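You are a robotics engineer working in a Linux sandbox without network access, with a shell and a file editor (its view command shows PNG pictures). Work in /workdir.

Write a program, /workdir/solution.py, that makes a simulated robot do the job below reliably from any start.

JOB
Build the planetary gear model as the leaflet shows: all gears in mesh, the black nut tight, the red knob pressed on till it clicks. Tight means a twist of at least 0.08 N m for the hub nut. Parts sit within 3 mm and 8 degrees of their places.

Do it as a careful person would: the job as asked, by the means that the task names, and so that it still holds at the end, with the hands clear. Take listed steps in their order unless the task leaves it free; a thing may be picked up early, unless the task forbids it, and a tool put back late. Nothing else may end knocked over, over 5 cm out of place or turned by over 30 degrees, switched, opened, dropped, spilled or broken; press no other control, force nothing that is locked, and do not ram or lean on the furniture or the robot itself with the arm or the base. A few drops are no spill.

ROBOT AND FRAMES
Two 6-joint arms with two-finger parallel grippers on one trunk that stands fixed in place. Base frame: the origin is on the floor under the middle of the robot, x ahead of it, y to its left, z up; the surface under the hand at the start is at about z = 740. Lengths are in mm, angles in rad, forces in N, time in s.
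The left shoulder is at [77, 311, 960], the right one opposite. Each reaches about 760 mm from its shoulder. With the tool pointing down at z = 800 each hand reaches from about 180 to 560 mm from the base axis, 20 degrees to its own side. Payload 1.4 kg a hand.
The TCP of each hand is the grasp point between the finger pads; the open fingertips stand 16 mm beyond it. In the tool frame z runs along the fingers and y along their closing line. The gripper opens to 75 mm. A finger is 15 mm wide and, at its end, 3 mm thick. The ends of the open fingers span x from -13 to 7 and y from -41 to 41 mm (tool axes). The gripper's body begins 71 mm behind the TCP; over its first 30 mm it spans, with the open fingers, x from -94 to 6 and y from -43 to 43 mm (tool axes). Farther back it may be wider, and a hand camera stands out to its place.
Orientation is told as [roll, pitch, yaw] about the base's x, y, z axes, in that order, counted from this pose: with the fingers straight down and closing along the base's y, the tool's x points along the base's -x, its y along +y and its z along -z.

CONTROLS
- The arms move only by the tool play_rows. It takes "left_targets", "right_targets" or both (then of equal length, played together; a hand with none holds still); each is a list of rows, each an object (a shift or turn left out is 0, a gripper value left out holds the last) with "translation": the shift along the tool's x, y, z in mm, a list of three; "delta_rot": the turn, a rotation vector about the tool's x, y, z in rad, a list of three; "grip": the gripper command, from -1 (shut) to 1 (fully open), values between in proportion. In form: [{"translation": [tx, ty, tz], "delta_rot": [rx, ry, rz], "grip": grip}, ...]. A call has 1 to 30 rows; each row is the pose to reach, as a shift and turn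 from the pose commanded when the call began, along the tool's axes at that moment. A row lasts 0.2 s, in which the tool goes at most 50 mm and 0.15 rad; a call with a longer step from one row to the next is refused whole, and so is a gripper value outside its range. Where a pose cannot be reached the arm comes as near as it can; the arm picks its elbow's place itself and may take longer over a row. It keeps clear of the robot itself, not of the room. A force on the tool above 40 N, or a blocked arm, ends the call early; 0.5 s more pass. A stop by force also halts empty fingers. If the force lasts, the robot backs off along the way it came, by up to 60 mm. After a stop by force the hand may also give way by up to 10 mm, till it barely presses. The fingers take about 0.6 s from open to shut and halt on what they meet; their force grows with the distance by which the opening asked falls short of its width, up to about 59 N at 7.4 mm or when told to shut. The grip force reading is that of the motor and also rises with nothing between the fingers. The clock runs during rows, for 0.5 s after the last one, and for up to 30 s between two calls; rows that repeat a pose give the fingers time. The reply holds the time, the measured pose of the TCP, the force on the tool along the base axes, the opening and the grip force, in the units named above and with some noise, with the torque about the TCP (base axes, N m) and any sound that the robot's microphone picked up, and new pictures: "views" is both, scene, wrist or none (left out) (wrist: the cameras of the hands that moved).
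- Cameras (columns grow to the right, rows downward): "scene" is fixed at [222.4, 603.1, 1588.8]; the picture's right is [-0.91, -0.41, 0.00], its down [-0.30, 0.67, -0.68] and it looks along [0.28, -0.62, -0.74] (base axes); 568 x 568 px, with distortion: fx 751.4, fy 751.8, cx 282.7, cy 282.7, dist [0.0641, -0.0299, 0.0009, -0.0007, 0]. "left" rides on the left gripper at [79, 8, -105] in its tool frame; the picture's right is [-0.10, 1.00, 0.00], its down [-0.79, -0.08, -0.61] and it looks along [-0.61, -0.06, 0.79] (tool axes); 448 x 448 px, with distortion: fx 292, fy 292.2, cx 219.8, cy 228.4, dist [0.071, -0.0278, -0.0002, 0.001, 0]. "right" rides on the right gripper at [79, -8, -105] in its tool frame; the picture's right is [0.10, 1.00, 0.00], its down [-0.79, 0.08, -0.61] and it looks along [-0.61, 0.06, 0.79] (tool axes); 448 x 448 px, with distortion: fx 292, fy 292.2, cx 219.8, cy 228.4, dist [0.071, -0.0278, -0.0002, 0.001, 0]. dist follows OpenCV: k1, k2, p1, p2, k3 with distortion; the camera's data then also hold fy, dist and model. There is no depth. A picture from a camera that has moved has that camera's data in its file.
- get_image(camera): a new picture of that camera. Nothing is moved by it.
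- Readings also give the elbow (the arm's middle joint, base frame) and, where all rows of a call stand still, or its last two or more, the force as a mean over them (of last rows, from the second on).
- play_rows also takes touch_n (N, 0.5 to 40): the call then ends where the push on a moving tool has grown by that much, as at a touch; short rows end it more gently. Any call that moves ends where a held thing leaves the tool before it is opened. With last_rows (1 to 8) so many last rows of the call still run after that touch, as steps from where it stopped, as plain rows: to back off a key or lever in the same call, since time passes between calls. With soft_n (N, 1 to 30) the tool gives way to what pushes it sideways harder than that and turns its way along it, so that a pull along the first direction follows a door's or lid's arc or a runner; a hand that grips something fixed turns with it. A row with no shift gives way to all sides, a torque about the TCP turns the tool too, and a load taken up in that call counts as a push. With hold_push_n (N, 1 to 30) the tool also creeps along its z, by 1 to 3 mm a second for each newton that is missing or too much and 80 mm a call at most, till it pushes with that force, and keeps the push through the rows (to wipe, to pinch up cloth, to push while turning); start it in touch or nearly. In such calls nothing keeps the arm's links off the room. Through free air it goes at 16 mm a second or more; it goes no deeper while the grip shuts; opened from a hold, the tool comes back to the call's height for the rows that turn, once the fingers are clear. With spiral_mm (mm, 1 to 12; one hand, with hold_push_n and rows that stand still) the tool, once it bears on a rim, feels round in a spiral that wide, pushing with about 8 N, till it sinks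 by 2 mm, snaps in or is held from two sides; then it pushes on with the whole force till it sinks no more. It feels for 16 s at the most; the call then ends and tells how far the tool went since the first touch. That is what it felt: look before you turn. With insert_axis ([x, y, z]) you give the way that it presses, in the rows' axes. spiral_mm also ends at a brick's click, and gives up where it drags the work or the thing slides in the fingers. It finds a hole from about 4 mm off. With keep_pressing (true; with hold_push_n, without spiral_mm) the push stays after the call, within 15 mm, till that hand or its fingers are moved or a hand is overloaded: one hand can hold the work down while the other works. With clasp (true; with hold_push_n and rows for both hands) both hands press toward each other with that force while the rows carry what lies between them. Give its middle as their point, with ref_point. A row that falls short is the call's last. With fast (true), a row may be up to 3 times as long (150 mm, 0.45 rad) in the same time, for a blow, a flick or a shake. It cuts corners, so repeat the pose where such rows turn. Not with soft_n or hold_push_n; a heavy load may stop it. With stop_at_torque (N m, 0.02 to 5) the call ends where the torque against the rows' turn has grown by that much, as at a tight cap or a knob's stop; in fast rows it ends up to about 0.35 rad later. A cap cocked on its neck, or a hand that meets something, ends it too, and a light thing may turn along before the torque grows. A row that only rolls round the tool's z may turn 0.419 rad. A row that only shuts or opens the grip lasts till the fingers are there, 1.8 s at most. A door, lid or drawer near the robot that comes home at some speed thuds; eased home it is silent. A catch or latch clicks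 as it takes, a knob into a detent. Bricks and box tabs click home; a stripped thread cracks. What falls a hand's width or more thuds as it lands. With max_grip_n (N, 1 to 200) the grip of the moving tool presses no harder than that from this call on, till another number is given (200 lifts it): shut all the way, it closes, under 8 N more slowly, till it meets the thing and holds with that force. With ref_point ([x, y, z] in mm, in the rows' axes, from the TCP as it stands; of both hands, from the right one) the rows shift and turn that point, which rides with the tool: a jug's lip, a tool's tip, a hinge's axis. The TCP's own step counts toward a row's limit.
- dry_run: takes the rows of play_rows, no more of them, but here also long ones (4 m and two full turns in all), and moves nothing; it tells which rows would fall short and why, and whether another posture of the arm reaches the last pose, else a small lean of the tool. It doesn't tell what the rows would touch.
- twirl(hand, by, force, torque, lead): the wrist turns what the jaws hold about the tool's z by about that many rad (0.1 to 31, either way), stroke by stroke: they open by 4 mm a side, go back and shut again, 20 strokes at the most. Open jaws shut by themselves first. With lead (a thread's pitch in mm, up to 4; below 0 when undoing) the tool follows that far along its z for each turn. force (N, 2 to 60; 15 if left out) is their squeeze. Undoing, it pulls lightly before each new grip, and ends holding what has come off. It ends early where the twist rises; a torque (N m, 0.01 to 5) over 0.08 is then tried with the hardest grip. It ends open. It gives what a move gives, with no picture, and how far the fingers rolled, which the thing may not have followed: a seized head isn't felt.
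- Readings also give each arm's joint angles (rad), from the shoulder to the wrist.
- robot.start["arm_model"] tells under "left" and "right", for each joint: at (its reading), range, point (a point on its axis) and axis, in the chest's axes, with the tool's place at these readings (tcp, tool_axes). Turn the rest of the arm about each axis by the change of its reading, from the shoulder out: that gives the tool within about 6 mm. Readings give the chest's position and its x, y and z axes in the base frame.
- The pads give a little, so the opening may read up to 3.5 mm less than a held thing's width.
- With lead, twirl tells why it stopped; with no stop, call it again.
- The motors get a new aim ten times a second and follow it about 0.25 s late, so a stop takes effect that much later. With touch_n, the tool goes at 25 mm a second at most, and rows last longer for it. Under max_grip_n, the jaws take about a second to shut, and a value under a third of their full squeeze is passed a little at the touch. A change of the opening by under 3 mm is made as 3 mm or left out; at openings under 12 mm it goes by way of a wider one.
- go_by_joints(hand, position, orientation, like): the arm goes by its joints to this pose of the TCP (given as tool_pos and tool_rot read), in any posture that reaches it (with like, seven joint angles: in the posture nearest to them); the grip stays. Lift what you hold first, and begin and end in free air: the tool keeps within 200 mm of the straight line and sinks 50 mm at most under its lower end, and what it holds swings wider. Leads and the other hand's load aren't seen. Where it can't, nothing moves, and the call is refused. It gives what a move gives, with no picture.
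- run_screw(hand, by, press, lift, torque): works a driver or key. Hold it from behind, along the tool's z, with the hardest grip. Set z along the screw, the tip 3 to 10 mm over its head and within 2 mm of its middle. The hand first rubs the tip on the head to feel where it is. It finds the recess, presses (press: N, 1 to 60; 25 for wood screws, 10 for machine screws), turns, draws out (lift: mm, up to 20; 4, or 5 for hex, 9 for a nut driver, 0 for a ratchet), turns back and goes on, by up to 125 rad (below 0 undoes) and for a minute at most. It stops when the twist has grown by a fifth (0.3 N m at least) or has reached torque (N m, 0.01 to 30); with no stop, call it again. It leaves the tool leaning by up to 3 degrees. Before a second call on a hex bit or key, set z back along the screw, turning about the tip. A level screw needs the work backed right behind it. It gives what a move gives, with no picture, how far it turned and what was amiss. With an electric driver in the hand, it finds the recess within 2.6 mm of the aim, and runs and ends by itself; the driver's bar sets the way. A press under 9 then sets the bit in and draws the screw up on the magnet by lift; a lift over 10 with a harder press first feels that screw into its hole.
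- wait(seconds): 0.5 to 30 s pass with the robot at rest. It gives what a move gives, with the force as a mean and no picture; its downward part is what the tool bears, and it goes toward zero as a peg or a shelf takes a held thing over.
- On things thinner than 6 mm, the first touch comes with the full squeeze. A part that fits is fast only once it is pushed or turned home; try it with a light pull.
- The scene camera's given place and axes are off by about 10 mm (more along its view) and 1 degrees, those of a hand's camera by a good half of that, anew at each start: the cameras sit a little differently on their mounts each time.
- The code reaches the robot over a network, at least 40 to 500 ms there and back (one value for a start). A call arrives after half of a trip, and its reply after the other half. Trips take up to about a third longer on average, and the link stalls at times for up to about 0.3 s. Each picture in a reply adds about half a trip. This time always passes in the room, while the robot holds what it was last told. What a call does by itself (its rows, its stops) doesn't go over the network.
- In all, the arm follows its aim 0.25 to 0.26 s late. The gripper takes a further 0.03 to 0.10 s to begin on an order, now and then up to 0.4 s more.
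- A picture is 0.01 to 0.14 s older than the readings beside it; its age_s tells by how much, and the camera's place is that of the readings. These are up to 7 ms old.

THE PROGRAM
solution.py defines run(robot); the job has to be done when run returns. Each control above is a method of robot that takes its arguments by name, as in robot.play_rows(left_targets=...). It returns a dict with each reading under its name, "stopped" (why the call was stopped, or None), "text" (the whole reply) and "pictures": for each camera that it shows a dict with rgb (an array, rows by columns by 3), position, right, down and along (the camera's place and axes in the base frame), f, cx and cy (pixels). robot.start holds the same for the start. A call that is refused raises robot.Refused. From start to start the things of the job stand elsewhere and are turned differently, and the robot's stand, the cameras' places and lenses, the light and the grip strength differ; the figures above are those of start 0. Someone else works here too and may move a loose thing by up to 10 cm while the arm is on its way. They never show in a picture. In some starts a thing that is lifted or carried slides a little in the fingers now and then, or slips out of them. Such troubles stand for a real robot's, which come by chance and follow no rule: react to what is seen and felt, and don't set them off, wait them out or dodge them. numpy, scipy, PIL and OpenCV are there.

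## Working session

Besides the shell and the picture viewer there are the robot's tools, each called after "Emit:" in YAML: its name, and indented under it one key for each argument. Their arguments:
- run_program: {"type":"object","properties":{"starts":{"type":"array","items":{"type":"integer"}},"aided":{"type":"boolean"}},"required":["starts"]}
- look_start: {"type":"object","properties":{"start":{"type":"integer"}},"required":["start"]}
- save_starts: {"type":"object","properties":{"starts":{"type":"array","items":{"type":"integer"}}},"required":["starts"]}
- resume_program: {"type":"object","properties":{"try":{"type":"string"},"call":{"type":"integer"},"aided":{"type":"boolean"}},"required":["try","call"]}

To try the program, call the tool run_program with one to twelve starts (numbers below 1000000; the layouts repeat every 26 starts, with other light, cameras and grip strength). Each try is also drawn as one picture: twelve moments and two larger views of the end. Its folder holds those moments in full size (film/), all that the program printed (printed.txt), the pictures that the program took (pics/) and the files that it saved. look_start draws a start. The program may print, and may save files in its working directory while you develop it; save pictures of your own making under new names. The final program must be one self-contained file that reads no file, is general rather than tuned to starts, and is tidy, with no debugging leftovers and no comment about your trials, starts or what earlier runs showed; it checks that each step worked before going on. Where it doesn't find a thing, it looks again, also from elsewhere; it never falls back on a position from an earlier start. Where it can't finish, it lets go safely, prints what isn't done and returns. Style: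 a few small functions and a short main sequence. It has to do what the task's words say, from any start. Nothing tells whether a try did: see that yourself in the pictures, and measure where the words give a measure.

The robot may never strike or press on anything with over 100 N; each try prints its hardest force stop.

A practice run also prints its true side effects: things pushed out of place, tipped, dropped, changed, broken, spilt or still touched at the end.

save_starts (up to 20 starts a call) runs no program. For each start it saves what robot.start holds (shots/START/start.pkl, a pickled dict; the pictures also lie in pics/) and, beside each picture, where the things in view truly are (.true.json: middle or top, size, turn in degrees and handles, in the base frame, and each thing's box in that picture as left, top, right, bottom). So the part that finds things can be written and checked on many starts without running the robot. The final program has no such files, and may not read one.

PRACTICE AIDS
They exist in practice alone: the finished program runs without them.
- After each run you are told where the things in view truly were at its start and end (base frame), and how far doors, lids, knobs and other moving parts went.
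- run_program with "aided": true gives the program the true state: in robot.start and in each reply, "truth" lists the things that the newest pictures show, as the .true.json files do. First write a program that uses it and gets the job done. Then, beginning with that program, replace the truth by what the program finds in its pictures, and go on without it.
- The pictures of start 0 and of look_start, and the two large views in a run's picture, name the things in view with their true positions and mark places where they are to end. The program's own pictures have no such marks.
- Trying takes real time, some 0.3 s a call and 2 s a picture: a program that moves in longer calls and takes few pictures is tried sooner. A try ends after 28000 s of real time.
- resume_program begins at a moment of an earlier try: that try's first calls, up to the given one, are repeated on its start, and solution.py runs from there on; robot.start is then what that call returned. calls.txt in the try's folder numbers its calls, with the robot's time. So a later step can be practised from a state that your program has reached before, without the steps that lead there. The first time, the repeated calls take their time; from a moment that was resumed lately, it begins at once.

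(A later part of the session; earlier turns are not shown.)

Emit:
run_program:
  starts: [61,62,64,65,67,68,69,70,71,72,73,74]
  aided: true

```text
start 61: the program ran to its end; ended at 1491 s after 757 calls; force stops 0; side effects: none; picture: runs/030_start61/film.png
truly, at the start (base frame, mm): gear base middle [607.0, -52.0, 772.0], turned -13.0 degrees; ball bearing middle [460.0, 162.0, 755.0], turned -90.0 degrees; planet gear middle [353.0, 239.0, 748.0], turned -137.0 degrees; ball bearing middle [460.0, 110.0, 755.0], turned -90.0 degrees; planet gear middle [424.0, -11.0, 748.0], turned -24.0 degrees; ball bearing middle [460.0, 58.0, 755.0], turned -90.0 degrees; planet gear middle [453.0, -225.0, 748.0], turned 61.0 degrees; sun gear middle [292.0, 20.0, 758.0], turned 48.0 degrees; ring gear middle [578.0, -320.0, 747.0], turned -71.0 degrees; three-armed keeper middle [660.0, 161.0, 744.0], turned 84.0 degrees; crank arm middle [616.0, -194.0, 750.0], turned 1.0 degrees; hub nut middle [422.0, -127.0, 747.0], turned 164.0 degrees; crank knob middle [421.0, -347.0, 749.0], turned 88.0 degrees
truly, at the end (base frame, mm): gear base middle [348.0, -491.0, 772.0], turned -92.0 degrees; planet gear middle [330.0, -522.0, 763.0], turned 69.0 degrees; planet gear middle [331.0, -459.0, 763.0], turned -111.0 degrees; planet gear middle [384.0, -492.0, 763.0], turned 8.0 degrees; sun gear middle [348.0, -491.0, 772.0], turned -41.0 degrees; ring gear middle [349.0, -491.0, 761.0], turned -118.0 degrees; three-armed keeper middle [342.0, -479.0, 775.0], turned 28.0 degrees; crank arm middle [366.0, -506.0, 790.0], turned -41.0 degrees; hub nut middle [348.0, -491.0, 799.0], turned 116.0 degrees; crank knob middle [388.0, -525.0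, 802.0], turned -114.0 degrees
The model is built.

start 62: the program ran to its end; ended at 1439 s after 729 calls; force stops 0; side effects: none; picture: runs/030_start62/film.png
truly, at the start (base frame, mm): gear base middle [386.0, -43.0, 772.0], turned 106.0 degrees; ball bearing middle [460.0, 212.0, 755.0], turned -90.0 degrees; planet gear middle [511.0, 231.0, 748.0], turned 78.0 degrees; ball bearing middle [460.0, 160.0, 755.0], turned -90.0 degrees; planet gear middle [538.0, -58.0, 748.0], turned -12.0 degrees; ball bearing middle [458.0, 122.0, 752.0], turned -88.0 degrees; planet gear middle [752.0, 192.0, 748.0], turned -100.0 degrees; sun gear middle [370.0, 165.0, 758.0], turned -7.0 degrees; ring gear middle [612.0, -309.0, 747.0], turned 3.0 degrees; three-armed keeper middle [611.0, 179.0, 744.0], turned 90.0 degrees; crank arm middle [508.0, -217.0, 750.0], turned -100.0 degrees; hub nut middle [575.0, -209.0, 747.0], turned 107.0 degrees; crank knob middle [399.0, -290.0, 749.0], turned -49.0 degrees
truly, at the end (base frame, mm): gear base middle [386.0, -43.0, 772.0], turned 105.0 degrees; planet gear middle [412.0, -68.0, 763.0], turned 25.0 degrees; planet gear middle [350.0, -52.0, 763.0], turned 85.0 degrees; planet gear middle [395.0, -7.0, 763.0], turned -96.0 degrees; sun gear middle [385.0, -43.0, 772.0], turned -115.0 degrees; ring gear middle [386.0, -42.0, 761.0], turned -31.0 degrees; three-armed keeper middle [389.0, -30.0, 775.0], turned -15.0 degrees; crank arm middle [375.0, -64.0, 790.0], turned -117.0 degrees; hub nut middle [386.0, -43.0, 799.0], turned 48.0 degrees; crank knob middle [361.0, -90.0, 802.0], turned 103.0 degrees
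The model is built.

start 64: the program ran to its end; ended at 1185 s after 696 calls; force stops 0; side effects: none; picture: runs/030_start64/film.png
truly, at the start (base frame, mm): gear base middle [587.0, 63.0, 772.0], turned 6.0 degrees; ball bearing middle [460.0, 312.0, 755.0], turned -90.0 degrees; planet gear middle [597.0, 216.0, 748.0], turned -171.0 degrees; ball bearing middle [460.0, 260.0, 755.0], turned -90.0 degrees; planet gear middle [323.0, 230.0, 748.0], turned -169.0 degrees; ball bearing middle [460.0, 208.0, 755.0], turned -93.0 degrees; planet gear middle [528.0, 204.0, 748.0], turned -19.0 degrees; sun gear middle [381.0, 81.0, 758.0], turned 138.0 degrees; ring gear middle [549.0, -124.0, 747.0], turned -98.0 degrees; three-armed keeper middle [549.0, 372.0, 744.0], turned 102.0 degrees; crank arm middle [525.0, -288.0, 750.0], turned 63.0 degrees; hub nut middle [410.0, -174.0, 747.0], turned -3.0 degrees; crank knob middle [442.0, -10.0, 749.0], turned -137.0 degrees
truly, at the end (base frame, mm): gear base middle [373.0, 474.0, 772.0], turned 61.0 degrees; ball bearing middle [341.0, 492.0, 759.0], turned -74.0 degrees; planet gear middle [597.0, 216.0, 748.0], turned -171.0 degrees; ball bearing middle [350.0, 434.0, 758.0], turned -82.0 degrees; planet gear middle [323.0, 230.0, 748.0], turned -169.0 degrees; ball bearing middle [373.0, 438.0, 759.0], turned -75.0 degrees; planet gear middle [523.0, 292.0, 748.0], turned -25.0 degrees; sun gear middle [381.0, 81.0, 758.0], turned 138.0 degrees; ring gear middle [549.0, -124.0, 747.0], turned -98.0 degrees; three-armed keeper middle [549.0, 372.0, 744.0], turned 102.0 degrees; crank arm middle [525.0, -288.0, 750.0], turned 63.0 degrees; hub nut middle [410.0, -174.0, 747.0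], turned -3.0 degrees; crank knob middle [442.0, -10.0, 749.0], turned -137.0 degrees
Stopped: the bearing is nowhere to be seen. Not done: the bearing put on, the planet put on, the planet put on, the planet put on, the sun put on, the ring put on, the keeper put on, the crank put on, the nut put on, the nut tightened, the knob put on

start 65: the program ran to its end; ended at 1515 s after 818 calls; force stops 0; side effects: none; picture: runs/030_start65/film.png
truly, at the start (base frame, mm): gear base middle [527.0, -44.0, 772.0], turned -77.0 degrees; ball bearing middle [461.0, 198.0, 752.0], turned -91.0 degrees; planet gear middle [321.0, -42.0, 748.0], turned 35.0 degrees; ball bearing middle [460.0, 160.0, 755.0], turned -90.0 degrees; planet gear middle [650.0, 125.0, 748.0], turned -104.0 degrees; ball bearing middle [460.0, 108.0, 755.0], turned -90.0 degrees; planet gear middle [451.0, 290.0, 748.0], turned -165.0 degrees; sun gear middle [658.0, 310.0, 758.0], turned -56.0 degrees; ring gear middle [432.0, -333.0, 747.0], turned -161.0 degrees; three-armed keeper middle [544.0, 190.0, 744.0], turned 87.0 degrees; crank arm middle [674.0, -38.0, 750.0], turned 117.0 degrees; hub nut middle [492.0, -205.0, 747.0], turned 99.0 degrees; crank knob middle [385.0, -83.0, 749.0], turned -11.0 degrees
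truly, at the end (base frame, mm): gear base middle [352.0, 441.0, 772.0], turned -32.0 degrees; planet gear middle [369.0, 409.0, 763.0], turned 68.0 degrees; planet gear middle [316.0, 442.0, 763.0], turned -109.0 degrees; planet gear middle [371.0, 472.0, 763.0], turned -142.0 degrees; sun gear middle [352.0, 441.0, 772.0], turned -41.0 degrees; ring gear middle [353.0, 440.0, 761.0], turned -28.0 degrees; three-armed keeper middle [339.0, 442.0, 775.0], turned 88.0 degrees; crank arm middle [329.0, 433.0, 790.0], turned -161.0 degrees; hub nut middle [352.0, 441.0, 799.0], turned -132.0 degrees; crank knob middle [302.0, 423.0, 802.0], turned 110.0 degrees
The model is built.

start 67: the program ran to its end; ended at 1717 s after 853 calls; force stops 0; side effects: none; picture: runs/030_start67/film.png
truly, at the start (base frame, mm): gear base middle [330.0, 13.0, 772.0], turned -133.0 degrees; ball bearing middle [460.0, 312.0, 755.0], turned -90.0 degrees; planet gear middle [349.0, 341.0, 748.0], turned -35.0 degrees; ball bearing middle [460.0, 260.0, 755.0], turned -90.0 degrees; planet gear middle [768.0, 349.0, 748.0], turned 148.0 degrees; ball bearing middle [460.0, 208.0, 755.0], turned -90.0 degrees; planet gear middle [303.0, 184.0, 748.0], turned -161.0 degrees; sun gear middle [625.0, 376.0, 758.0], turned -161.0 degrees; ring gear middle [646.0, -175.0, 747.0], turned -1.0 degrees; three-armed keeper middle [581.0, 221.0, 744.0], turned 99.0 degrees; crank arm middle [381.0, -135.0, 750.0], turned -169.0 degrees; hub nut middle [551.0, -49.0, 747.0], turned 133.0 degrees; crank knob middle [525.0, -224.0, 749.0], turned -174.0 degrees
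truly, at the end (base frame, mm): gear base middle [335.0, 60.0, 772.0], turned 149.0 degrees; planet gear middle [372.0, 59.0, 763.0], turned -78.0 degrees; planet gear middle [318.0, 92.0, 763.0], turned 161.0 degrees; planet gear middle [316.0, 29.0, 763.0], turned 131.0 degrees; sun gear middle [335.0, 60.0, 772.0], turned 164.0 degrees; ring gear middle [335.0, 60.0, 761.0], turned -37.0 degrees; three-armed keeper middle [329.0, 71.0, 775.0], turned 29.0 degrees; crank arm middle [317.0, 44.0, 790.0], turned -138.0 degrees; hub nut middle [335.0, 60.0, 799.0], turned 132.0 degrees; crank knob middle [295.0, 24.0, 802.0], turned -123.0 degrees
The model is built.

start 68: the program ran to its end; ended at 1467 s after 766 calls; force stops 0; side effects: none; picture: runs/030_start68/film.png
truly, at the start (base frame, mm): gear base middle [551.0, -186.0, 772.0], turned -93.0 degrees; ball bearing middle [460.0, 112.0, 755.0], turned -90.0 degrees; planet gear middle [353.0, -98.0, 748.0], turned 114.0 degrees; ball bearing middle [460.0, 60.0, 755.0], turned -90.0 degrees; planet gear middle [674.0, -78.0, 748.0], turned 41.0 degrees; ball bearing middle [460.0, 8.0, 755.0], turned -90.0 degrees; planet gear middle [646.0, 188.0, 748.0], turned 150.0 degrees; sun gear middle [516.0, 201.0, 758.0], turned -43.0 degrees; ring gear middle [627.0, -426.0, 747.0], turned 79.0 degrees; three-armed keeper middle [566.0, 53.0, 744.0], turned 89.0 degrees; crank arm middle [392.0, -473.0, 750.0], turned -154.0 degrees; hub nut middle [383.0, -322.0, 747.0], turned 169.0 degrees; crank knob middle [415.0, -200.0, 749.0], turned 149.0 degrees
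truly, at the end (base frame, mm): gear base middle [331.0, 39.0, 772.0], turned 22.0 degrees; planet gear middle [318.0, 73.0, 763.0], turned -174.0 degrees; planet gear middle [367.0, 34.0, 763.0], turned 65.0 degrees; planet gear middle [309.0, 11.0, 763.0], turned 66.0 degrees; sun gear middle [331.0, 39.0, 772.0], turned -85.0 degrees; ring gear middle [331.0, 39.0, 761.0], turned -154.0 degrees; three-armed keeper middle [326.0, 51.0, 775.0], turned 21.0 degrees; crank arm middle [311.0, 26.0, 790.0], turned -145.0 degrees; hub nut middle [331.0, 39.0, 799.0], turned -139.0 degrees; crank knob middle [287.0, 9.0, 802.0], turned 95.0 degrees
The model is built.

start 69: the program ran to its end; ended at 1544 s after 822 calls; force stops 0; side effects: none; picture: runs/030_start69/film.png
truly, at the start (base frame, mm): gear base middle [356.0, -206.0, 772.0], turned -2.0 degrees; ball bearing middle [460.0, 162.0, 755.0], turned -91.0 degrees; planet gear middle [761.0, 208.0, 748.0], turned -29.0 degrees; ball bearing middle [460.0, 110.0, 755.0], turned -90.0 degrees; planet gear middle [681.0, -45.0, 748.0], turned 145.0 degrees; ball bearing middle [460.0, 58.0, 755.0], turned -90.0 degrees; planet gear middle [391.0, 138.0, 748.0], turned 72.0 degrees; sun gear middle [534.0, 19.0, 758.0], turned -148.0 degrees; ring gear middle [559.0, -147.0, 747.0], turned 0.0 degrees; three-armed keeper middle [542.0, 150.0, 744.0], turned 86.0 degrees; crank arm middle [611.0, -403.0, 750.0], turned -115.0 degrees; hub nut middle [323.0, 48.0, 747.0], turned 57.0 degrees; crank knob middle [501.0, -314.0, 749.0], turned 101.0 degrees
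truly, at the end (base frame, mm): gear base middle [356.0, -207.0, 772.0], turned -2.0 degrees; planet gear middle [386.0, -227.0, 763.0], turned -138.0 degrees; planet gear middle [323.0, -224.0, 763.0], turned 132.0 degrees; planet gear middle [357.0, -171.0, 763.0], turned 42.0 degrees; sun gear middle [355.0, -207.0, 772.0], turned -168.0 degrees; ring gear middle [356.0, -208.0, 761.0], turned 43.0 degrees; three-armed keeper middle [367.0, -214.0, 775.0], turned -122.0 degrees; crank arm middle [332.0, -211.0, 790.0], turned -169.0 degrees; hub nut middle [356.0, -207.0, 799.0], turned 12.0 degrees; crank knob middle [303.0, -217.0, 802.0], turned -120.0 degrees
The model is built.

start 70: the program ran to its end; ended at 1626 s after 869 calls; force stops 0; side effects: none; picture: runs/030_start70/film.png
truly, at the start (base frame, mm): gear base middle [455.0, -80.0, 772.0], turned -69.0 degrees; ball bearing middle [510.0, 262.0, 755.0], turned -90.0 degrees; planet gear middle [419.0, 102.0, 748.0], turned 34.0 degrees; ball bearing middle [510.0, 210.0, 755.0], turned -90.0 degrees; planet gear middle [547.0, 97.0, 748.0], turned -172.0 degrees; ball bearing middle [510.0, 158.0, 755.0], turned -90.0 degrees; planet gear middle [713.0, 410.0, 748.0], turned 154.0 degrees; sun gear middle [634.0, 21.0, 758.0], turned -14.0 degrees; ring gear middle [695.0, -100.0, 747.0], turned -91.0 degrees; three-armed keeper middle [658.0, 234.0, 744.0], turned 67.0 degrees; crank arm middle [305.0, -160.0, 750.0], turned -3.0 degrees; hub nut middle [521.0, -254.0, 747.0], turned -102.0 degrees; crank knob middle [486.0, 52.0, 749.0], turned 47.0 degrees
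truly, at the end (base frame, mm): gear base middle [410.0, -378.0, 772.0], turned -94.0 degrees; planet gear middle [445.0, -381.0, 763.0], turned -23.0 degrees; planet gear middle [394.0, -345.0, 763.0], turned 100.0 degrees; planet gear middle [389.0, -408.0, 763.0], turned -50.0 degrees; sun gear middle [410.0, -378.0, 772.0], turned -79.0 degrees; ring gear middle [410.0, -379.0, 761.0], turned -130.0 degrees; three-armed keeper middle [423.0, -379.0, 775.0], turned -95.0 degrees; crank arm middle [432.0, -386.0, 791.0], turned -19.0 degrees; hub nut middle [410.0, -378.0, 799.0], turned -119.0 degrees; crank knob middle [459.0, -396.0, 803.0], turned 70.0 degrees
The model is built.

start 71: the program ran to its end; ended at 1704 s after 833 calls; force stops 0; side effects: none; picture: runs/030_start71/film.png
truly, at the start (base frame, mm): gear base middle [539.0, -188.0, 772.0], turned 30.0 degrees; ball bearing middle [460.0, 112.0, 755.0], turned -90.0 degrees; planet gear middle [298.0, -128.0, 748.0], turned -130.0 degrees; ball bearing middle [460.0, 60.0, 755.0], turned -90.0 degrees; planet gear middle [401.0, 237.0, 748.0], turned 103.0 degrees; ball bearing middle [460.0, 8.0, 755.0], turned -90.0 degrees; planet gear middle [645.0, 258.0, 748.0], turned 115.0 degrees; sun gear middle [734.0, 200.0, 758.0], turned 147.0 degrees; ring gear middle [614.0, -469.0, 747.0], turned -84.0 degrees; three-armed keeper middle [617.0, 59.0, 744.0], turned 122.0 degrees; crank arm middle [385.0, -200.0, 750.0], turned 122.0 degrees; hub nut middle [460.0, -50.0, 747.0], turned 18.0 degrees; crank knob middle [489.0, -398.0, 749.0], turned -114.0 degrees
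truly, at the end (base frame, mm): gear base middle [353.0, -499.0, 772.0], turned 90.0 degrees; planet gear middle [317.0, -499.0, 763.0], turned 45.0 degrees; planet gear middle [371.0, -531.0, 763.0], turned -16.0 degrees; planet gear middle [371.0, -468.0, 763.0], turned 45.0 degrees; sun gear middle [353.0, -499.0, 772.0], turned 44.0 degrees; ring gear middle [354.0, -499.0, 761.0], turned 5.0 degrees; three-armed keeper middle [360.0, -488.0, 775.0], turned -30.0 degrees; crank arm middle [331.0, -492.0, 790.0], turned 164.0 degrees; hub nut middle [353.0, -499.0, 799.0], turned 19.0 degrees; crank knob middle [303.0, -484.0, 802.0], turned 58.0 degrees
The model is built.

start 72: the program ran to its end; ended at 923 s after 459 calls; force stops 0; side effects: none; picture: runs/030_start72/film.png
truly, at the start (base frame, mm): gear base middle [428.0, -72.0, 772.0], turned 83.0 degrees; ball bearing middle [460.0, 162.0, 755.0], turned -90.0 degrees; planet gear middle [750.0, 173.0, 748.0], turned -104.0 degrees; ball bearing middle [460.0, 110.0, 755.0], turned -90.0 degrees; planet gear middle [684.0, -49.0, 748.0], turned -112.0 degrees; ball bearing middle [460.0, 58.0, 755.0], turned -90.0 degrees; planet gear middle [624.0, -153.0, 748.0], turned 97.0 degrees; sun gear middle [596.0, 229.0, 758.0], turned -68.0 degrees; ring gear middle [569.0, -274.0, 747.0], turned 69.0 degrees; three-armed keeper middle [599.0, 102.0, 744.0], turned 120.0 degrees; crank arm middle [416.0, -203.0, 750.0], turned 16.0 degrees; hub nut middle [433.0, -377.0, 747.0], turned 49.0 degrees; crank knob middle [362.0, -361.0, 749.0], turned 82.0 degrees
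truly, at the end (base frame, mm): gear base middle [430.0, -76.0, 772.0], turned 86.0 degrees; ball bearing middle [450.0, -46.0, 759.0], turned -170.0 degrees; planet gear middle [211.0, 20.0, 748.0], turned -166.0 degrees; planet gear middle [394.0, -73.0, 763.0], turned 41.0 degrees; planet gear middle [445.0, -108.0, 763.0], turned -170.0 degrees; sun gear middle [596.0, 229.0, 758.0], turned -68.0 degrees; ring gear middle [569.0, -274.0, 747.0], turned 69.0 degrees; three-armed keeper middle [599.0, 102.0, 744.0], turned 120.0 degrees; crank arm middle [416.0, -203.0, 750.0], turned 16.0 degrees; hub nut middle [433.0, -377.0, 747.0], turned 49.0 degrees; crank knob middle [362.0, -361.0, 749.0], turned 82.0 degrees
Stopped: the planet is out of reach. Not done: the planet put on, the sun put on, the ring put on, the keeper put on, the crank put on, the nut put on, the nut tightened, the knob put on

start 73: the program ran to its end; ended at 1487 s after 788 calls; force stops 0; side effects: none; picture: runs/030_start73/film.png
truly, at the start (base frame, mm): gear base middle [317.0, -180.0, 772.0], turned -160.0 degrees; ball bearing middle [460.0, 112.0, 755.0], turned -90.0 degrees; planet gear middle [664.0, -91.0, 748.0], turned -66.0 degrees; ball bearing middle [460.0, 59.0, 755.0], turned -85.0 degrees; planet gear middle [390.0, 203.0, 748.0], turned 31.0 degrees; ball bearing middle [456.0, -6.0, 752.0], turned -89.0 degrees; planet gear middle [498.0, -173.0, 748.0], turned -156.0 degrees; sun gear middle [314.0, -26.0, 758.0], turned 99.0 degrees; ring gear middle [514.0, -291.0, 747.0], turned -79.0 degrees; three-armed keeper middle [628.0, 141.0, 744.0], turned 75.0 degrees; crank arm middle [525.0, -474.0, 750.0], turned 155.0 degrees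; hub nut middle [292.0, -389.0, 747.0], turned 88.0 degrees; crank knob middle [644.0, -313.0, 749.0], turned 63.0 degrees
truly, at the end (base frame, mm): gear base middle [353.0, -155.0, 772.0], turned -153.0 degrees; planet gear middle [373.0, -124.0, 763.0], turned -78.0 degrees; planet gear middle [317.0, -153.0, 763.0], turned -108.0 degrees; planet gear middle [370.0, -187.0, 763.0], turned -168.0 degrees; sun gear middle [353.0, -155.0, 772.0], turned 73.0 degrees; ring gear middle [354.0, -154.0, 761.0], turned -67.0 degrees; three-armed keeper middle [360.0, -144.0, 775.0], turned -33.0 degrees; crank arm middle [330.0, -161.0, 790.0], turned -165.0 degrees; hub nut middle [353.0, -155.0, 799.0], turned 174.0 degrees; crank knob middle [302.0, -169.0, 802.0], turned -47.0 degrees
The model is built.

start 74: the program ran to its end; ended at 1440 s after 752 calls; force stops 0; side effects: none; picture: runs/030_start74/film.png
truly, at the start (base frame, mm): gear base middle [401.0, 51.0, 772.0], turned 97.0 degrees; ball bearing middle [460.0, 262.0, 755.0], turned -90.0 degrees; planet gear middle [662.0, 160.0, 748.0], turned 63.0 degrees; ball bearing middle [460.0, 210.0, 755.0], turned -90.0 degrees; planet gear middle [600.0, 35.0, 748.0], turned -167.0 degrees; ball bearing middle [460.0, 158.0, 755.0], turned -90.0 degrees; planet gear middle [668.0, 21.0, 748.0], turned -107.0 degrees; sun gear middle [402.0, 224.0, 758.0], turned -128.0 degrees; ring gear middle [633.0, -110.0, 747.0], turned -164.0 degrees; three-armed keeper middle [605.0, 279.0, 744.0], turned 98.0 degrees; crank arm middle [541.0, 40.0, 750.0], turned 90.0 degrees; hub nut middle [555.0, -270.0, 747.0], turned -101.0 degrees; crank knob middle [514.0, -126.0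, 749.0], turned -163.0 degrees
truly, at the end (base frame, mm): gear base middle [401.0, 51.0, 772.0], turned 97.0 degrees; planet gear middle [423.0, 22.0, 763.0], turned -8.0 degrees; planet gear middle [415.0, 84.0, 763.0], turned -99.0 degrees; planet gear middle [365.0, 47.0, 763.0], turned -161.0 degrees; sun gear middle [401.0, 50.0, 772.0], turned 173.0 degrees; ring gear middle [401.0, 51.0, 761.0], turned -119.0 degrees; three-armed keeper middle [388.0, 49.0, 775.0], turned 97.0 degrees; crank arm middle [392.0, 72.0, 790.0], turned 113.0 degrees; hub nut middle [401.0, 51.0, 799.0], turned -48.0 degrees; crank knob middle [381.0, 99.0, 802.0], turned 67.0 degrees
The model is built.
```

```bash
cd /workdir; grep -n "MISHAP" runs/030_start*/log.txt | cut -c1-190
```

```text
runs/030_start62/log.txt:296: 643 c333  MISHAP Mishap("the planet isn't where it was") 
runs/030_start64/log.txt:200: 516 c254  MISHAP Mishap("the bearing isn't on its seat") 
runs/030_start64/log.txt:243: 617 c306  MISHAP Mishap('the bearing is out of reach') 
runs/030_start64/log.txt:254: 719 c377  MISHAP Mishap('the bearing is nowhere to be seen') 
runs/030_start64/log.txt:265: 820 c448  MISHAP Mishap('the bearing is nowhere to be seen') 
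runs/030_start64/log.txt:270: 830 c455  MISHAP Mishap('the bearing is out of reach') 
runs/030_start64/log.txt:275: 838 c461  MISHAP Mishap('the bearing is out of reach') 
runs/030_start64/log.txt:280: 846 c467  MISHAP Mishap('the bearing is out of reach') 
runs/030_start64/log.txt:285: 854 c473  MISHAP Mishap('the bearing is out of reach') 
runs/030_start64/log.txt:290: 862 c479  MISHAP Mishap('the bearing is out of reach') 
runs/030_start64/log.txt:301: 961 c549  MISHAP Mishap('the bearing is nowhere to be seen') 
runs/030_start64/log.txt:306: 971 c556  MISHAP Mishap('the bearing is out of reach') 
runs/030_start64/log.txt:317:1074 c626  MISHAP Mishap('the bearing is nowhere to be seen') 
runs/030_start64/log.txt:328:1180 c695  MISHAP Mishap('the bearing is nowhere to be seen') 
runs/030_start65/log.txt:87: 285 c169  MISHAP Mishap('stopped in row 6 (left hand): the held thing left the tool; the commanded pose is now the measured one') 
runs/030_start72/log.txt:309: 774 c370  MISHAP Mishap("the planet isn't where it was") 
runs/030_start72/log.txt:335: 839 c404  MISHAP Mishap('the planet is out of reach') 
runs/030_start72/log.txt:340: 857 c413  MISHAP Mishap('the planet is out of reach') 
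runs/030_start72/log.txt:345: 865 c419  MISHAP Mishap('the planet is out of reach') 
runs/030_start72/log.txt:350: 873 c425  MISHAP Mishap('the planet is out of reach') 
runs/030_start72/log.txt:355: 881 c431  MISHAP Mishap('the planet is out of reach') 
runs/030_start72/log.txt:360: 889 c437  MISHAP Mishap('the planet is out of reach') 
runs/030_start72/log.txt:365: 897 c443  MISHAP Mishap('the planet is out of reach') 
runs/030_start72/log.txt:370: 905 c449  MISHAP Mishap('the planet is out of reach') 
runs/030_start72/log.txt:375: 913 c455  MISHAP Mishap('the planet is out of reach') 
```

```bash
cd /workdir; sed -n 120,275p runs/030_start64/log.txt | cut -c1-230
```

```text
 362 c188    notice planet ['0.53', '0.57']
 362 c188    noticed 61 planet [520.1 298.4 748.3] [-1.1 -0.4 -0.4] TRUE-me [ 2.9 -6.4 -0.3] foot [740.0, 755.0] tilt 0 yaw -25.0
 362 c188  rack [458.  265.7 739.7] [ 0.1  1.  90.3] 0.57
 362 c188    bearing [459.  213.7 752. ] 1.0 0.60 TRUE-me [ 1.  -5.7 -0.5] foot [752.0, 759.0] tilt 0 yaw -93.0
 362 c188    bearing [458.6 265.7 751.6] 1.0 0.55 TRUE-me [ 1.3 -5.7 -0.1] foot [752.0, 759.0] tilt 0 yaw -90.0
 362 c188    noticed 61 bearing [458.7 265.7 755.1] [ 0.  -0.6 -1. ] TRUE-me [ 1.3 -5.7 -0.1] foot [752.0, 759.0] tilt 0 yaw -90.0
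 362 c188  plan bearing left final cost 0.35 tilt 0.02 rolls [0.1, -0.1]
 366 c191    notice planet ['0.53']
 366 c191    noticed 62 planet [520.8 299.1 748.7] [0.7 0.7 0.5] TRUE-me [ 2.2 -7.1 -0.7] foot [740.0, 755.0] tilt 0 yaw -25.0
 366 c191  rack [459.4 266.6 739.2] [-0.4  0.8 90.3] 0.56
 366 c191    bearing [460.5 214.1 751.6] 1.0 0.64 TRUE-me [-0.6 -6.1 -0.1] foot [752.0, 759.0] tilt 0 yaw -93.0
 366 c191    bearing [460.  266.3 751. ] 1.0 0.56 TRUE-me [-0.1 -6.3  0.5] foot [752.0, 759.0] tilt 0 yaw -90.0
 366 c191    noticed 62 bearing [460.1 266.3 754.5] [ 1.4  0.6 -0.6] TRUE-me [-0.1 -6.3  0.5] foot [752.0, 759.0] tilt 0 yaw -90.0
 370 c192     land [-1.2  0.5 -1.5] [0.  0.2 0.1] [-1.2 -2.1 -3.6  1.8  0.2 -0.1] [ 3.   0.3 -4.1  1.   2.1  4. ]
 373 c193     sink [ 0.7  0.1 -0.2] [ 0. -0. -0.]
 374 c194     shut 20.2 21
 381 c198    hold 63 [-0.  -0.4  0.2 -0.1  0.5  0.2] 0.50
 381 c198    base 63 [ 0.5  1.4  0.1 -0.  -0.   0.2] 0.61
 385 c199     land [-0.3 -0.2 -0.1] [ 0.1 -0.2 -0.2] [ 0.9  4.5 -7.1  6.6 -0.7  2.8] [ 2.7 -1.5 -1.3 -1.7  2.4  2.9]
 385 c200    hold 64 [-0.1 -0.1  0.1 -0.   0.6  0.1] 0.50
 385 c200    base 64 [-0.2  0.5 -0.1  0.   0.  -0. ] 0.61
 389 c202    hold 65 [ 0.2  0.  -0.2  0.  -0.   0.1] 0.51
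 389 c202    base 65 [-0.2  0.4 -0.9 -0.   0.  -0. ] 0.59
 389 c202     press 0.1 [-1.7 -1.  24.7 -0.  -0.1 -0.1] TRUE-me [ 3.6 -5.8  0.1] foot [780.0, 788.0] tilt 2 yaw -74.0
 396 c204    hold 66 [ 0.   0.  -0.1 -0.   0.   0. ] 0.51
 396 c204    base 66 [ 0.6 -0.  -0.6 -0.  -0.   0. ] 0.60
 396 c204     press 0.25 [-1.6 -0.7 24.7 -0.   0.6 -0.7] TRUE-me [ 3.  -6.1  0.6] foot [781.0, 788.0] tilt 2 yaw -74.0
 402 c206    hold 67 [-0.8 -0.3  0.3  0.1 -0.3  0. ] 0.49
 402 c206    base 67 [-0.1 -0.2  0.1  0.   0.  -0. ] 0.59
 402 c206     press 0.45 [-0.9 -0.6 20.1 -0.3  0.2 -0.6] TRUE-me [ 1.4 -5.9  3.2] foot [774.0, 790.0] tilt 28 yaw -74.0
 409 c208    hold 68 [-0.2 -0.3  0.3  0.1 -1.3  0.1] 0.48
 409 c208    base 68 [-0.2  0.2  0.2  0.  -0.  -0. ] 0.58
 409 c208     press 0.7 [ 0.1 -0.7 16.9  0.3 -0.9 -0.2] TRUE-me [ 1.7 -6.1  4.2] foot [771.0, 790.0] tilt 42 yaw -73.0
 416 c210    hold 69 [-2.6  0.  -0.3 -0.   0.5  0.1] 0.33
 416 c210    hold 69 [-5.3 -0.2 -6.9 -0.2 -3.6 -0.1] 0.40
 416 c210    base 69 [-0.7 -0.6  0.7  0.  -0.   0. ] 0.53
 416 c210     press 1 [ 5.4  0.7  5.   1.1 -3.3 -0.2] TRUE-me [-2.7 -6.7 15.4] foot [770.0, 790.0] tilt 46 yaw -74.0
 423 c212    hold 70 [ 0.2 -0.  -0.8 -0.1 -0.3  0.4] 0.39
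 423 c212    base 70 [-0.6  0.   0.1 -0.  -0.   0. ] 0.56
 423 c212     press 1 [ 4.7  0.5  5.1  0.7 -1.3 -1. ] TRUE-me [-1.6 -6.6 15.2] foot [770.0, 790.0] tilt 44 yaw -74.0
 430 c214    hold 71 [-0.3  0.2 -0.5 -0.  -1.8 -0.5] 0.36
 430 c214    base 71 [ 0.5  0.2 -0.  -0.1  0.  -0.6] 0.55
 430 c214     press None [ 4.8  0.6  6.   1.2 -2.9  0.3] TRUE-me [-1.6 -6.8 14.4] foot [770.0, 790.0] tilt 44 yaw -74.0
 435 c218    base 72 [-0.4 -1.1  0.4  0.  -0.   0.7] 0.64
 435 c218    settle 72 bearing [-0.  -0.4 15.4  0.6 -0.9 -1.4] 0.53 col 0.82 TRUE-me [ 3.  -4.7  4.6] foot [770.0, 790.0] tilt 44 yaw -74.0
 444 c224    base 73 [ 0.6  1.5  0.2  0.1  0.  -0.9] 0.53
 444 c224    settle 73 bearing [-0.1  0.2 15.4  0.1 -0.7  0.3] 0.39 col 0.95 TRUE-me [ 1.9 -5.8  4.5] foot [770.0, 790.0] tilt 44 yaw -74.0
 444 c224    base 74 [ 1.5  0.8 -0.5 -0.  -0.1  0.8] 0.59
 444 c224    settle 74 bearing [-0.2  0.1 13.6 -0.1 -0.2  0.3] 0.37 col 0.28 TRUE-me [ 0.  -6.6  6.9] foot [770.0, 790.0] tilt 44 yaw -74.0
 444 c224  plan bearing left final cost 1.36 tilt 0.00 rolls [-0.2, -0.2]
 454 c228     sink [0.2 0.8 0.8] [-0.   0.   0.2]
 455 c229     shut 20.2 21
 455 c230    hold 75 [-0.8 -0.1  0.3 -0.   1.4 -0. ] 0.46
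 455 c230    base 75 [-1.3 -0.3  0.1 -0.1  0.1  0.1] 0.58
 455 c230     press 0.1 [ 1.6  0.7 15.9 -0.3  1.3 -0. ] TRUE-me [ 0.4 -7.   4.3] foot [770.0, 790.0] tilt 44 yaw -74.0
 462 c232    hold 76 [-0.2 -0.1  0.2 -0.1  0.7  0.3] 0.46
 462 c232    base 76 [-0.1  0.3 -0.7  0.   0.   0. ] 0.57
 462 c232     press 0.25 [ 1.9  0.6 15.7 -0.1  0.3 -0.8] TRUE-me [-0.8 -7.1  5.2] foot [770.0, 790.0] tilt 46 yaw -74.0
 469 c234    hold 77 [ 0.2 -0.2 -0.2 -0.   0.6 -0.3] 0.46
 469 c234    base 77 [ 0.1  0.3 -0.1  0.   0.  -0. ] 0.56
 469 c234     press 0.45 [ 1.7  0.3 15.9 -0.1  0.2  0. ] TRUE-me [-0.7 -7.1  5.1] foot [770.0, 790.0] tilt 46 yaw -74.0
 476 c236    hold 78 [-0.9 -0.9 -0.9  0.1  0.5  0.3] 0.46
 476 c236    base 78 [ 0.  -0.4 -0.  -0.  -0.  -0. ] 0.56
 476 c236     press 0.7 [ 2.9 -0.4 14.5 -0.3  0.  -0.8] TRUE-me [-1.8 -6.1  6.6] foot [770.0, 790.0] tilt 47 yaw -74.0
 482 c238    hold 79 [-0.3 -0.1  0.2 -0.   0.5  0.2] 0.46
 482 c238    base 79 [ 0.2  0.4  0.1 -0.   0.  -0. ] 0.55
 482 c238     press 1 [ 3.  -0.6 14.1  0.  -0.2 -0.6] TRUE-me [-2.1 -6.2  6.8] foot [770.0, 791.0] tilt 49 yaw -74.0
 489 c240    hold 80 [-4.1 -0.1 -1.5  0.   0.8 -0.1] 0.40
 489 c240    base 80 [ 0.6 -0.3  0.1  0.  -0.1 -0.1] 0.55
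 489 c240     press 1 [ 5.8  0.6  1.6 -0.2  0.4 -0.4] TRUE-me [-6.6 -7.1 19.2] foot [770.0, 791.0] tilt 51 yaw -76.0
 496 c242    hold 81 [-0.2 -0.4 -0.3 -0.1  0.3  1.1] 0.40
 496 c242    base 81 [-0.4  0.1 -0.1  0.  -0.   0. ] 0.54
 496 c242     press None [ 6.   0.1  2.5  0.7 -1.2 -1.6] TRUE-me [-7.3 -6.7 19.4] foot [770.0, 791.0] tilt 53 yaw -76.0
 501 c245  checkpoint the bearing put on
 501 c246    base 82 [ 0.2 -0.7  0.5 -0.   0.   0.1] 0.57
 501 c246    settle 82 bearing [0.  0.1 0.4 0.1 0.2 1.7] 0.26 col 0.26 TRUE-me [-19.7 -10.   -3. ] foot [754.0, 761.0] tilt 180 yaw -82.0
 516 c254    base 83 [-0.1  1.6 -0.3  0.  -0.   0.1] 0.66
 516 c254    settle 83 bearing [-0.1 -0.1  2.   0.   0.  -1.1] 0.27 col 0.18 TRUE-me [-19.4 -10.5  -4.3] foot [754.0, 761.0] tilt 180 yaw -82.0
 516 c254    base 84 [ 0.4 -1.2 -0.1  0.1 -0.1 -0.2] 0.56
 516 c254    settle 84 bearing [-0.1  0.  -3.7 -0.2  0.1  0.8] 0.30 col 0.16 TRUE-me [-19.7  -9.4   1.5] foot [754.0, 761.0] tilt 180 yaw -82.0
 516 c254  MISHAP Mishap("the bearing isn't on its seat") 
 521 c257  checkpoint the bearing put on
 528 c261    notice bearing ['0.00', '0.00']
 537 c267  spot bearing [('0.49', array([464., 330.])), ('0.48', array([463., 329.])), ('0.46', array([466., 329.])), ('0.45', array([344., 571.])), ('0.45', array([398., 394.])), ('0.45', array([399., 392.]))]
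 543 c271  rack [459.  266.8 739.6] [-0.2  0.9 90.3] 0.57
 543 c271    bearing [459.9 214.6 751.9] 1.0 0.65 TRUE-me [ 0.1 -6.6 -0.4] foot [752.0, 759.0] tilt 0 yaw -93.0
 551 c276    notice bearing ['0.55', '0.12']
 551 c276    noticed 89 bearing [343.8 570.3 743.4] [-0.3 -0.8 -0.1] TRUE-me [ -2.8 -78.3  15.6] foot [755.0, 762.0] tilt 0 yaw -74.0
 551 c276  plan bearing left final cost 1.43 tilt 0.03 rolls [0.2, -0.2]
 558 c280  rack [458.3 265.4 740.1] [ 0.2  1.6 90.2] 0.59
 558 c280    bearing [459.3 213.6 752.8] 2.0 0.53 TRUE-me [ 0.6 -5.7 -1.3] foot [752.0, 759.0] tilt 0 yaw -93.0
 558 c280    noticed 90 bearing [459.4 213.7 756.3] [-0.  -0.4  0.3] TRUE-me [ 0.6 -5.7 -1.3] foot [752.0, 759.0] tilt 0 yaw -93.0
 558 c280  plan bearing left final cost 0.45 tilt 0.03 rolls [0.2, -0.2]
 561 c283  rack [459.3 266.2 740. ] [ 0.2  1.5 90.1] 0.57
 561 c283    bearing [460.4 214.3 752.3] 2.0 0.53 TRUE-me [-0.5 -6.3 -0.8] foot [752.0, 759.0] tilt 0 yaw -93.0
 561 c283    noticed 91 bearing [460.5 214.3 755.8] [ 1.   0.6 -0.4] TRUE-me [-0.5 -6.3 -0.8] foot [752.0, 759.0] tilt 0 yaw -93.0
 565 c284     land [-0.6  0.3 -0.3] [-0.   0.4 -0.1] [-1.1 -5.5  7.3 -9.1  2.   2.4] [ 3.1  0.7 -4.2  2.   1.6  1.9]
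 568 c285     sink [-0.1 -0.2 -0.7] [-0.1  0.1 -0.1]
 569 c286     shut 20.4 21
 576 c290    hold 92 [ 0.2 -0.3  0.4 -0.1  0.6  0.2] 0.50
 576 c290    base 92 [-1.3  1.   1.1 -0.1  0.   0.3] 0.62
 580 c291     land [0.7 0.1 0.9] [ 0.  -0.1 -0. ] [ 0.3  1.5  2.3 -1.6  0.5  0.2] [ 3.   0.1 -5.1  2.6  1.3  1.9]
 580 c292    hold 93 [-0.2 -0.1  0.3 -0.   0.3  0.1] 0.48
 580 c292    base 93 [ 0.2 -0.6 -0.1  0.   0.  -0.1] 0.61
 584 c294    hold 94 [ 0.   0.  -0.1  0.   0.  -0.1] 0.43
 584 c294    base 94 [ 0.   0.2 -0.9  0.   0.  -0. ] 0.60
 584 c294     press 0.1 [ 0.1 -0.5 23.7 -0.   0.2  0. ] TRUE-me [ 4.1 -5.6  0. ] foot [779.0, 787.0] tilt 3 yaw -77.0
 591 c296    hold 95 [ 0.1  0.  -0.2 -0.1 -0.1  0.1] 0.45
 591 c296    base 95 [ 0.1  0.3 -0.2  0.   0.  -0.1] 0.60
 591 c296     press 0.25 [ 0.6  0.1 18.8  0.2  0.1 -0.9] TRUE-me [ 3.6 -6.4  0.2] foot [774.0, 782.0] tilt 3 yaw -78.0
 598 c298    hold 96 [ 0.   0.  -0.  -0.  -0.  -0.1] 0.42
 598 c298    base 96 [-0.2 -0.3  0.4 -0.   0.   0. ] 0.56
 598 c298     press 0.45 [ 0.6  0.2  7.6 -0.2 -0.2 -0.6] TRUE-me [ 3.8 -6.2 -0.1] foot [763.0, 771.0] tilt 3 yaw -78.0
 605 c300    hold 97 [-0.6 -0.   0.4  0.   1.1 -0. ] 0.43
 605 c300    base 97 [-0.2 -0.3  0.8 -0.  -0.   0. ] 0.53
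 605 c300     press 0.7 [ 0.9  0.2 -1.  -0.1  0.7 -0.5] TRUE-me [ 3.6 -5.9 -0.4] foot [755.0, 762.0] tilt 1 yaw -76.0
 611 c302    hold 98 [-0.4 -0.1  0.1  0.   1.4 -0.2] 0.45
 611 c302    base 98 [-0.2 -0.5 -1.2 -0.1 -0.  -0.4] 0.51
 611 c302     press 1 [ 0.9 -0.1 -0.9 -0.3  0.6  0. ] TRUE-me [ 4.2 -5.2  0.7] foot [755.0, 762.0] tilt 0 yaw -75.0
 617 c306    base 99 [ 0.5 -0.2  0.9  0.1  0.   0.5] 0.60
 617 c306    settle 99 bearing [ 0.2 -0.1  0.  -0.2  0.8  1.3] 0.58 col 0.99 TRUE-me [ 4. -5. -1.] foot [755.0, 762.0] tilt 0 yaw -75.0
 617 c306  checkpoint the bearing put on
 617 c306  drag bearing right cost inf tilt 0.60
 617 c306  MISHAP Mishap('the bearing is out of reach') 
 622 c309  checkpoint the bearing put on
 627 c313    notice bearing ['0.49', '0.12']
 633 c318  spot bearing [('0.44', array([344., 568.])), ('0.43', array([345., 571.])), ('0.42', array([461., 506.])), ('0.41', array([460., 503.])), ('0.36', array([400., 696.]))]
 641 c323    notice rack ['0.59', '0.59']
 641 c323    noticed 103 rack [459.5 266.7 749.8] [ 0.   0.4 -0.2] 
 641 c323  rack [459.1 266.3 739.8] [-0.6  1.  90.2] 0.58
 699 c363  spot bearing [('0.71', array([ 406., -176.])), ('0.71', array([ 403., -172.])), ('0.69', array([ 418., -177.])), ('0.68', array([ 410., -176.])), ('0.68', array([ 418., -181.])), ('0.66', array([ 410., -179.]))]
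 704 c367  rack [458.9 266.4 739.7] [-0.   0.8 90.3] 0.62
 711 c372  rack [460.1 266.2 738.9] [-0.4  1.9 89.8] 0.59
 719 c377    notice bearing ['0.00', '0.31']
 719 c377  MISHAP Mishap('the bearing is nowhere to be seen') 
 724 c380  checkpoint the bearing put on
 729 c384    notice bearing ['0.48', '0.09']
 734 c389  spot bearing [('0.44', array([344., 570.])), ('0.43', array([345., 568.])), ('0.42', array([460., 505.])), ('0.41', array([462., 503.])), ('0.39', array([475., 701.])), ('0.32', array([452., 695.]))]
 742 c394    notice rack ['0.61', '0.61']
 742 c394    noticed 129 rack [459.  265.7 749.7] [-1.2 -0.7  0.8] 
 742 c394  rack [459.2 266.  739.7] [-0.5  0.6 90.3] 0.57
 799 c434  spot bearing [('0.73', array([ 408., -175.])), ('0.71', array([ 405., -174.])), ('0.71', array([ 417., -180.])), ('0.69', array([ 410., -177.])), ('0.68', array([ 406., -169.])), ('0.67', array([ 416., -181.]))]
 805 c438  rack [458.9 266.8 739.7] [ 0.3  1.  90.3] 0.61
 812 c443  rack [459.8 265.8 740. ] [ 0.1  1.4 90.3] 0.60
 820 c448    notice bearing ['0.00', '0.34']
 820 c448  MISHAP Mishap('the bearing is nowhere to be seen') 
 825 c451  checkpoint the bearing put on
 830 c455    notice bearing ['0.51', '0.14']
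 830 c455    noticed 152 bearing [344.2 570.1 743.7] [ 0.4 -0.2  0.3] TRUE-me [ -3.2 -78.1  15.3] foot [755.0, 762.0] tilt 0 yaw -74.0
 830 c455  drag bearing right cost inf tilt 0.60
 830 c455  MISHAP Mishap('the bearing is out of reach') 
 835 c458  checkpoint the bearing put on
 838 c461    notice bearing ['0.52', '0.12']
 838 c461    noticed 153 bearing [343.9 570.2 743.3] [-0.3  0.  -0.3] TRUE-me [ -2.9 -78.2  15.7] foot [755.0, 762.0] tilt 0 yaw -74.0
 838 c461  drag bearing right cost inf tilt 0.60
 838 c461  MISHAP Mishap('the bearing is out of reach') 
```

```bash
cd /workdir; sed -n 280,345p runs/030_start72/log.txt | cut -c1-200; echo; sed -n 286,304p runs/030_start62/log.txt | cut -c1-200
```

```text
 716 c344     press 0.25 [ 0.  -1.8 -0.4 -0.3 -0.2 -0.3] TRUE-me [ 1.5 -0.2 -0.6] foot [755.0, 771.0] tilt 1 yaw -170.0
 723 c346    hold 100 [ 0.  -0.  -0.1  0.  -0.   0. ] 0.38
 723 c346    base 100 [-0.   0.   0.1  0.   0.   0. ] 0.43
 723 c346     press 0.45 [ 0.1 -2.2 -0.3  0.2 -0.1 -0.3] TRUE-me [ 1.4  0.2 -0.7] foot [755.0, 771.0] tilt 0 yaw -170.0
 728 c350    base 101 [-0.7 -0.3 -0.1 -0.   0.1  0.1] 0.45
 728 c350    settle 101 planet [-0.1 -0.7 -1.1  1.2  0.  -0.2] 0.41 col 0.80 TRUE-me [ 2.2 -0.9  0.2] foot [755.0, 771.0] tilt 0 yaw -170.0
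 728 c350  checkpoint the planet put on
 728 c350  drag planet left cost 2.63 tilt 1.05
 744 c355    notice planet ['0.50', '0.50']
 744 c355    noticed 102 planet [735.4 169.7 750.5] [ 1.2 -1.4 -0.5] TRUE-me [14.6  3.3 -2.5] foot [740.0, 755.0] tilt 0 yaw -104.0
 744 c355  drag planet left cost 2.42 tilt 1.05
 749 c357     land [ 0.3  2.6 -2.9] [-0.2 -0.   0.3] [-3.5 -7.4  2.5  5.9 -0.3 -3. ] [ 1.4  3.  -1.  -2.4  0.1  1.2]
 749 c358    notice planet ['0.52', '0.51']
 749 c358    noticed 103 planet [734.2 171.2 750.3] [-1.3  1.6 -0.3] TRUE-me [15.8  1.8 -2.3] foot [740.0, 755.0] tilt 0 yaw -104.0
 749 c358  drag planet left cost 2.38 tilt 1.05
 753 c359     drag from 0 [-2.  -1.1  0.   0.   0.  -0. ]
 760 c361     drag to [-1.8  2.4 -7.4 -0.   0.   0. ]
 762 c363    notice keeper ['0.57']
 762 c363    noticed 105 keeper [604.5 111.4 741.2] [-0.2  3.3 -3.3] TRUE-me [-5.5 -9.4  2.8] foot [740.0, 749.0] tilt 0 yaw 120.0
 762 c363    notice planet ['0.52', '0.28', '0.02']
 762 c363    noticed 105 planet [665.1 189.4 744.1] [-69.1  18.1  -6.1] TRUE-me [ 4.9 -3.4  3.9] foot [740.0, 755.0] tilt 0 yaw -104.0
 762 c363  checkpoint the planet put on
 762 c363  plan planet left [270. -20. 740.] cost 3.89 tilt 0.71 rolls [-0.1, -1.0]
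 770 c367    notice planet ['0.52', '0.52']
 770 c367    noticed 106 planet [653.1 183.8 751. ] [-12.   -5.6   6.9] TRUE-me [16.9  2.2 -3. ] foot [740.0, 755.0] tilt 0 yaw -104.0
 770 c367  plan planet left [270. -20. 740.] cost 2.70 tilt 0.72 rolls [-0.1, -1.0]
 774 c370    notice sun ['0.21', '0.50']
 774 c370    noticed 107 sun [582.3 227.7 758.8] [ 3.1  1.2 -2.1] TRUE-me [13.7  1.3 -0.8] foot [740.0, 777.0] tilt 0 yaw -68.0
 774 c370    notice planet ['0.36', '0.15', '0.36']
 774 c370  MISHAP Mishap("the planet isn't where it was") 
 780 c373  checkpoint the planet put on
 783 c376    notice planet ['0.51']
 783 c376    noticed 108 planet [651.6 183.6 751.8] [-1.4 -0.1  0.8] TRUE-me [18.4  2.4 -3.8] foot [740.0, 755.0] tilt 0 yaw -104.0
 783 c376  plan planet left [270. -20. 740.] cost 2.66 tilt 0.60 rolls [-0.1, -0.4]
 786 c379    notice keeper ['0.62', '0.08']
 786 c379    noticed 109 keeper [589.3 104.6 748.8] [-15.2  -6.8   7.6] TRUE-me [ 9.7 -2.6 -4.8] foot [740.0, 749.0] tilt 0 yaw 120.0
 786 c379    notice planet ['0.51', '0.50']
 786 c379    noticed 109 planet [648.6 182.3 753.3] [-3.1 -1.3  1.5] TRUE-me [21.4  3.7 -5.3] foot [740.0, 755.0] tilt 0 yaw -104.0
 786 c379  plan planet left [270. -20. 740.] cost 2.55 tilt 0.60 rolls [-0.1, -0.4]
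 790 c382    notice planet ['0.52', '0.51']
 790 c382    noticed 110 planet [650.  183.9 751.9] [ 1.4  1.6 -1.5] TRUE-me [20.   2.1 -3.9] foot [740.0, 755.0] tilt 0 yaw -104.0
 794 c383     land [2.7 0.6 1.3] [-0.2 -0.6  0.2] [-2.1 -2.1  5.5  6.9  0.7 -1.9] [ 1.7  2.  -5.4 -0.6  1.2  3. ]
 797 c384     sink [-1.7  1.2 -4.3] [0.  0.5 0. ]
 801 c385     sink [ 1.7 -0.1 -0.7] [-0.1 -0.3  0. ]
 802 c386     shut 39.1 39.7
 812 c391    hold 111 [-0.3 -0.   0.7 -0.1 -0.7 -0.2] 0.40
 816 c392     put [-2.2  4.3  0.7  0.   0.   0. ]
 821 c395  checkpoint the planet put on
 821 c395  plan planet right final cost 0.48 tilt 0.00 rolls [0.3, 0.1]
 835 c401    notice planet ['0.50', '0.50']
 835 c401    noticed 112 planet [270.7 -22.5 751.9] [-1.5  1.8  3.9] TRUE-me [ 1.3 -0.5 -3.9] foot [740.0, 755.0] tilt 0 yaw -165.0
 835 c401  plan planet right final cost -0.90 tilt 0.00 rolls [0.3, 0.1]
 839 c404    notice planet ['0.49', '0.04']
 839 c404    noticed 113 planet [209.5  19.7 752.4] [-61.2  42.3   0.5] TRUE-me [ 1.5  0.3 -4.4] foot [740.0, 755.0] tilt 0 yaw -166.0
 839 c404  drag planet right cost inf tilt 0.60
 839 c404  MISHAP Mishap('the planet is out of reach') 
 844 c407  checkpoint the planet put on
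 857 c413    notice planet ['0.47']
 857 c413    noticed 114 planet [210.4  17.7 747.8] [ 0.9 -2.  -4.6] TRUE-me [0.6 2.3 0.2] foot [740.0, 755.0] tilt 0 yaw -166.0
 857 c413  drag planet right cost inf tilt 0.60
 857 c413  MISHAP Mishap('the planet is out of reach') 
 863 c416  checkpoint the planet put on
 865 c419    notice planet ['0.45']
 865 c419    noticed 115 planet [209.7  17.3 748.8] [-0.7 -0.4  1. ] TRUE-me [ 1.3  2.7 -0.8] foot [740.0, 755.0] tilt 0 yaw -166.0
 865 c419  drag planet right cost inf tilt 0.60
 865 c419  MISHAP Mishap('the planet is out of reach') 

 640 c330    notice crank ['0.69', '0.69']
 640 c330    noticed 103 crank [ 507.1 -217.1  748.8] [-8.6  0.7 -1.9] TRUE-me [0.9 0.1 1.2] foot [740.0, 760.0] tilt 0 yaw -100.0
 640 c330    notice knob ['0.69', '0.35', '0.68']
 640 c330    noticed 103 knob [ 398.9 -290.6  749.3] [1.2 0.5 0.6] TRUE-me [ 0.1  0.6 -0.3] foot [740.0, 758.0] tilt 90 yaw -49.0
 640 c330    notice planet ['0.55', '0.55']
 640 c330    noticed 103 planet [ 411.7 -204.   747.9] [ 0.7 -0.6 -0.1] TRUE-me [1.3 1.  0.1] foot [740.0, 755.0] tilt 0 yaw -136.0
 640 c330  plan planet right final cost -0.87 tilt 0.01 rolls [-0.0, 0.3]
 643 c333    notice crank ['0.70']
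 643 c333    noticed 104 crank [ 505.7 -216.4  748.9] [-1.4  0.7  0.1] TRUE-me [ 2.3 -0.6  1.1] foot [740.0, 760.0] tilt 0 yaw -100.0
 643 c333    notice planet ['0.03']
 643 c333  MISHAP Mishap("the planet isn't where it was") 
 648 c336  checkpoint the planet put on
 650 c339    notice planet []
 655 c344  spot planet [('0.72', array([ 329., -219.])), ('0.44', array([348., -41.])), ('0.44', array([417., -59.])), ('0.41', array([352., -44.]))]
 658 c347    notice planet ['0.53']
 658 c347    noticed 108 planet [ 328.1 -218.9  748.8] [-0.5  0.2  0.8] TRUE-me [ 0.9  0.9 -0.8] foot [740.0, 755.0] tilt 0 yaw -144.0
 658 c347  plan planet right final cost 0.17 tilt 0.00 rolls [-0.2, 0.3]
 661 c350    notice planet ['0.53', '0.53']
 661 c350    noticed 109 planet [ 327.4 -219.   749.2] [-0.7 -0.   0.4] TRUE-me [ 1.6  1.  -1.2] foot [740.0, 755.0] tilt 0 yaw -144.0
```

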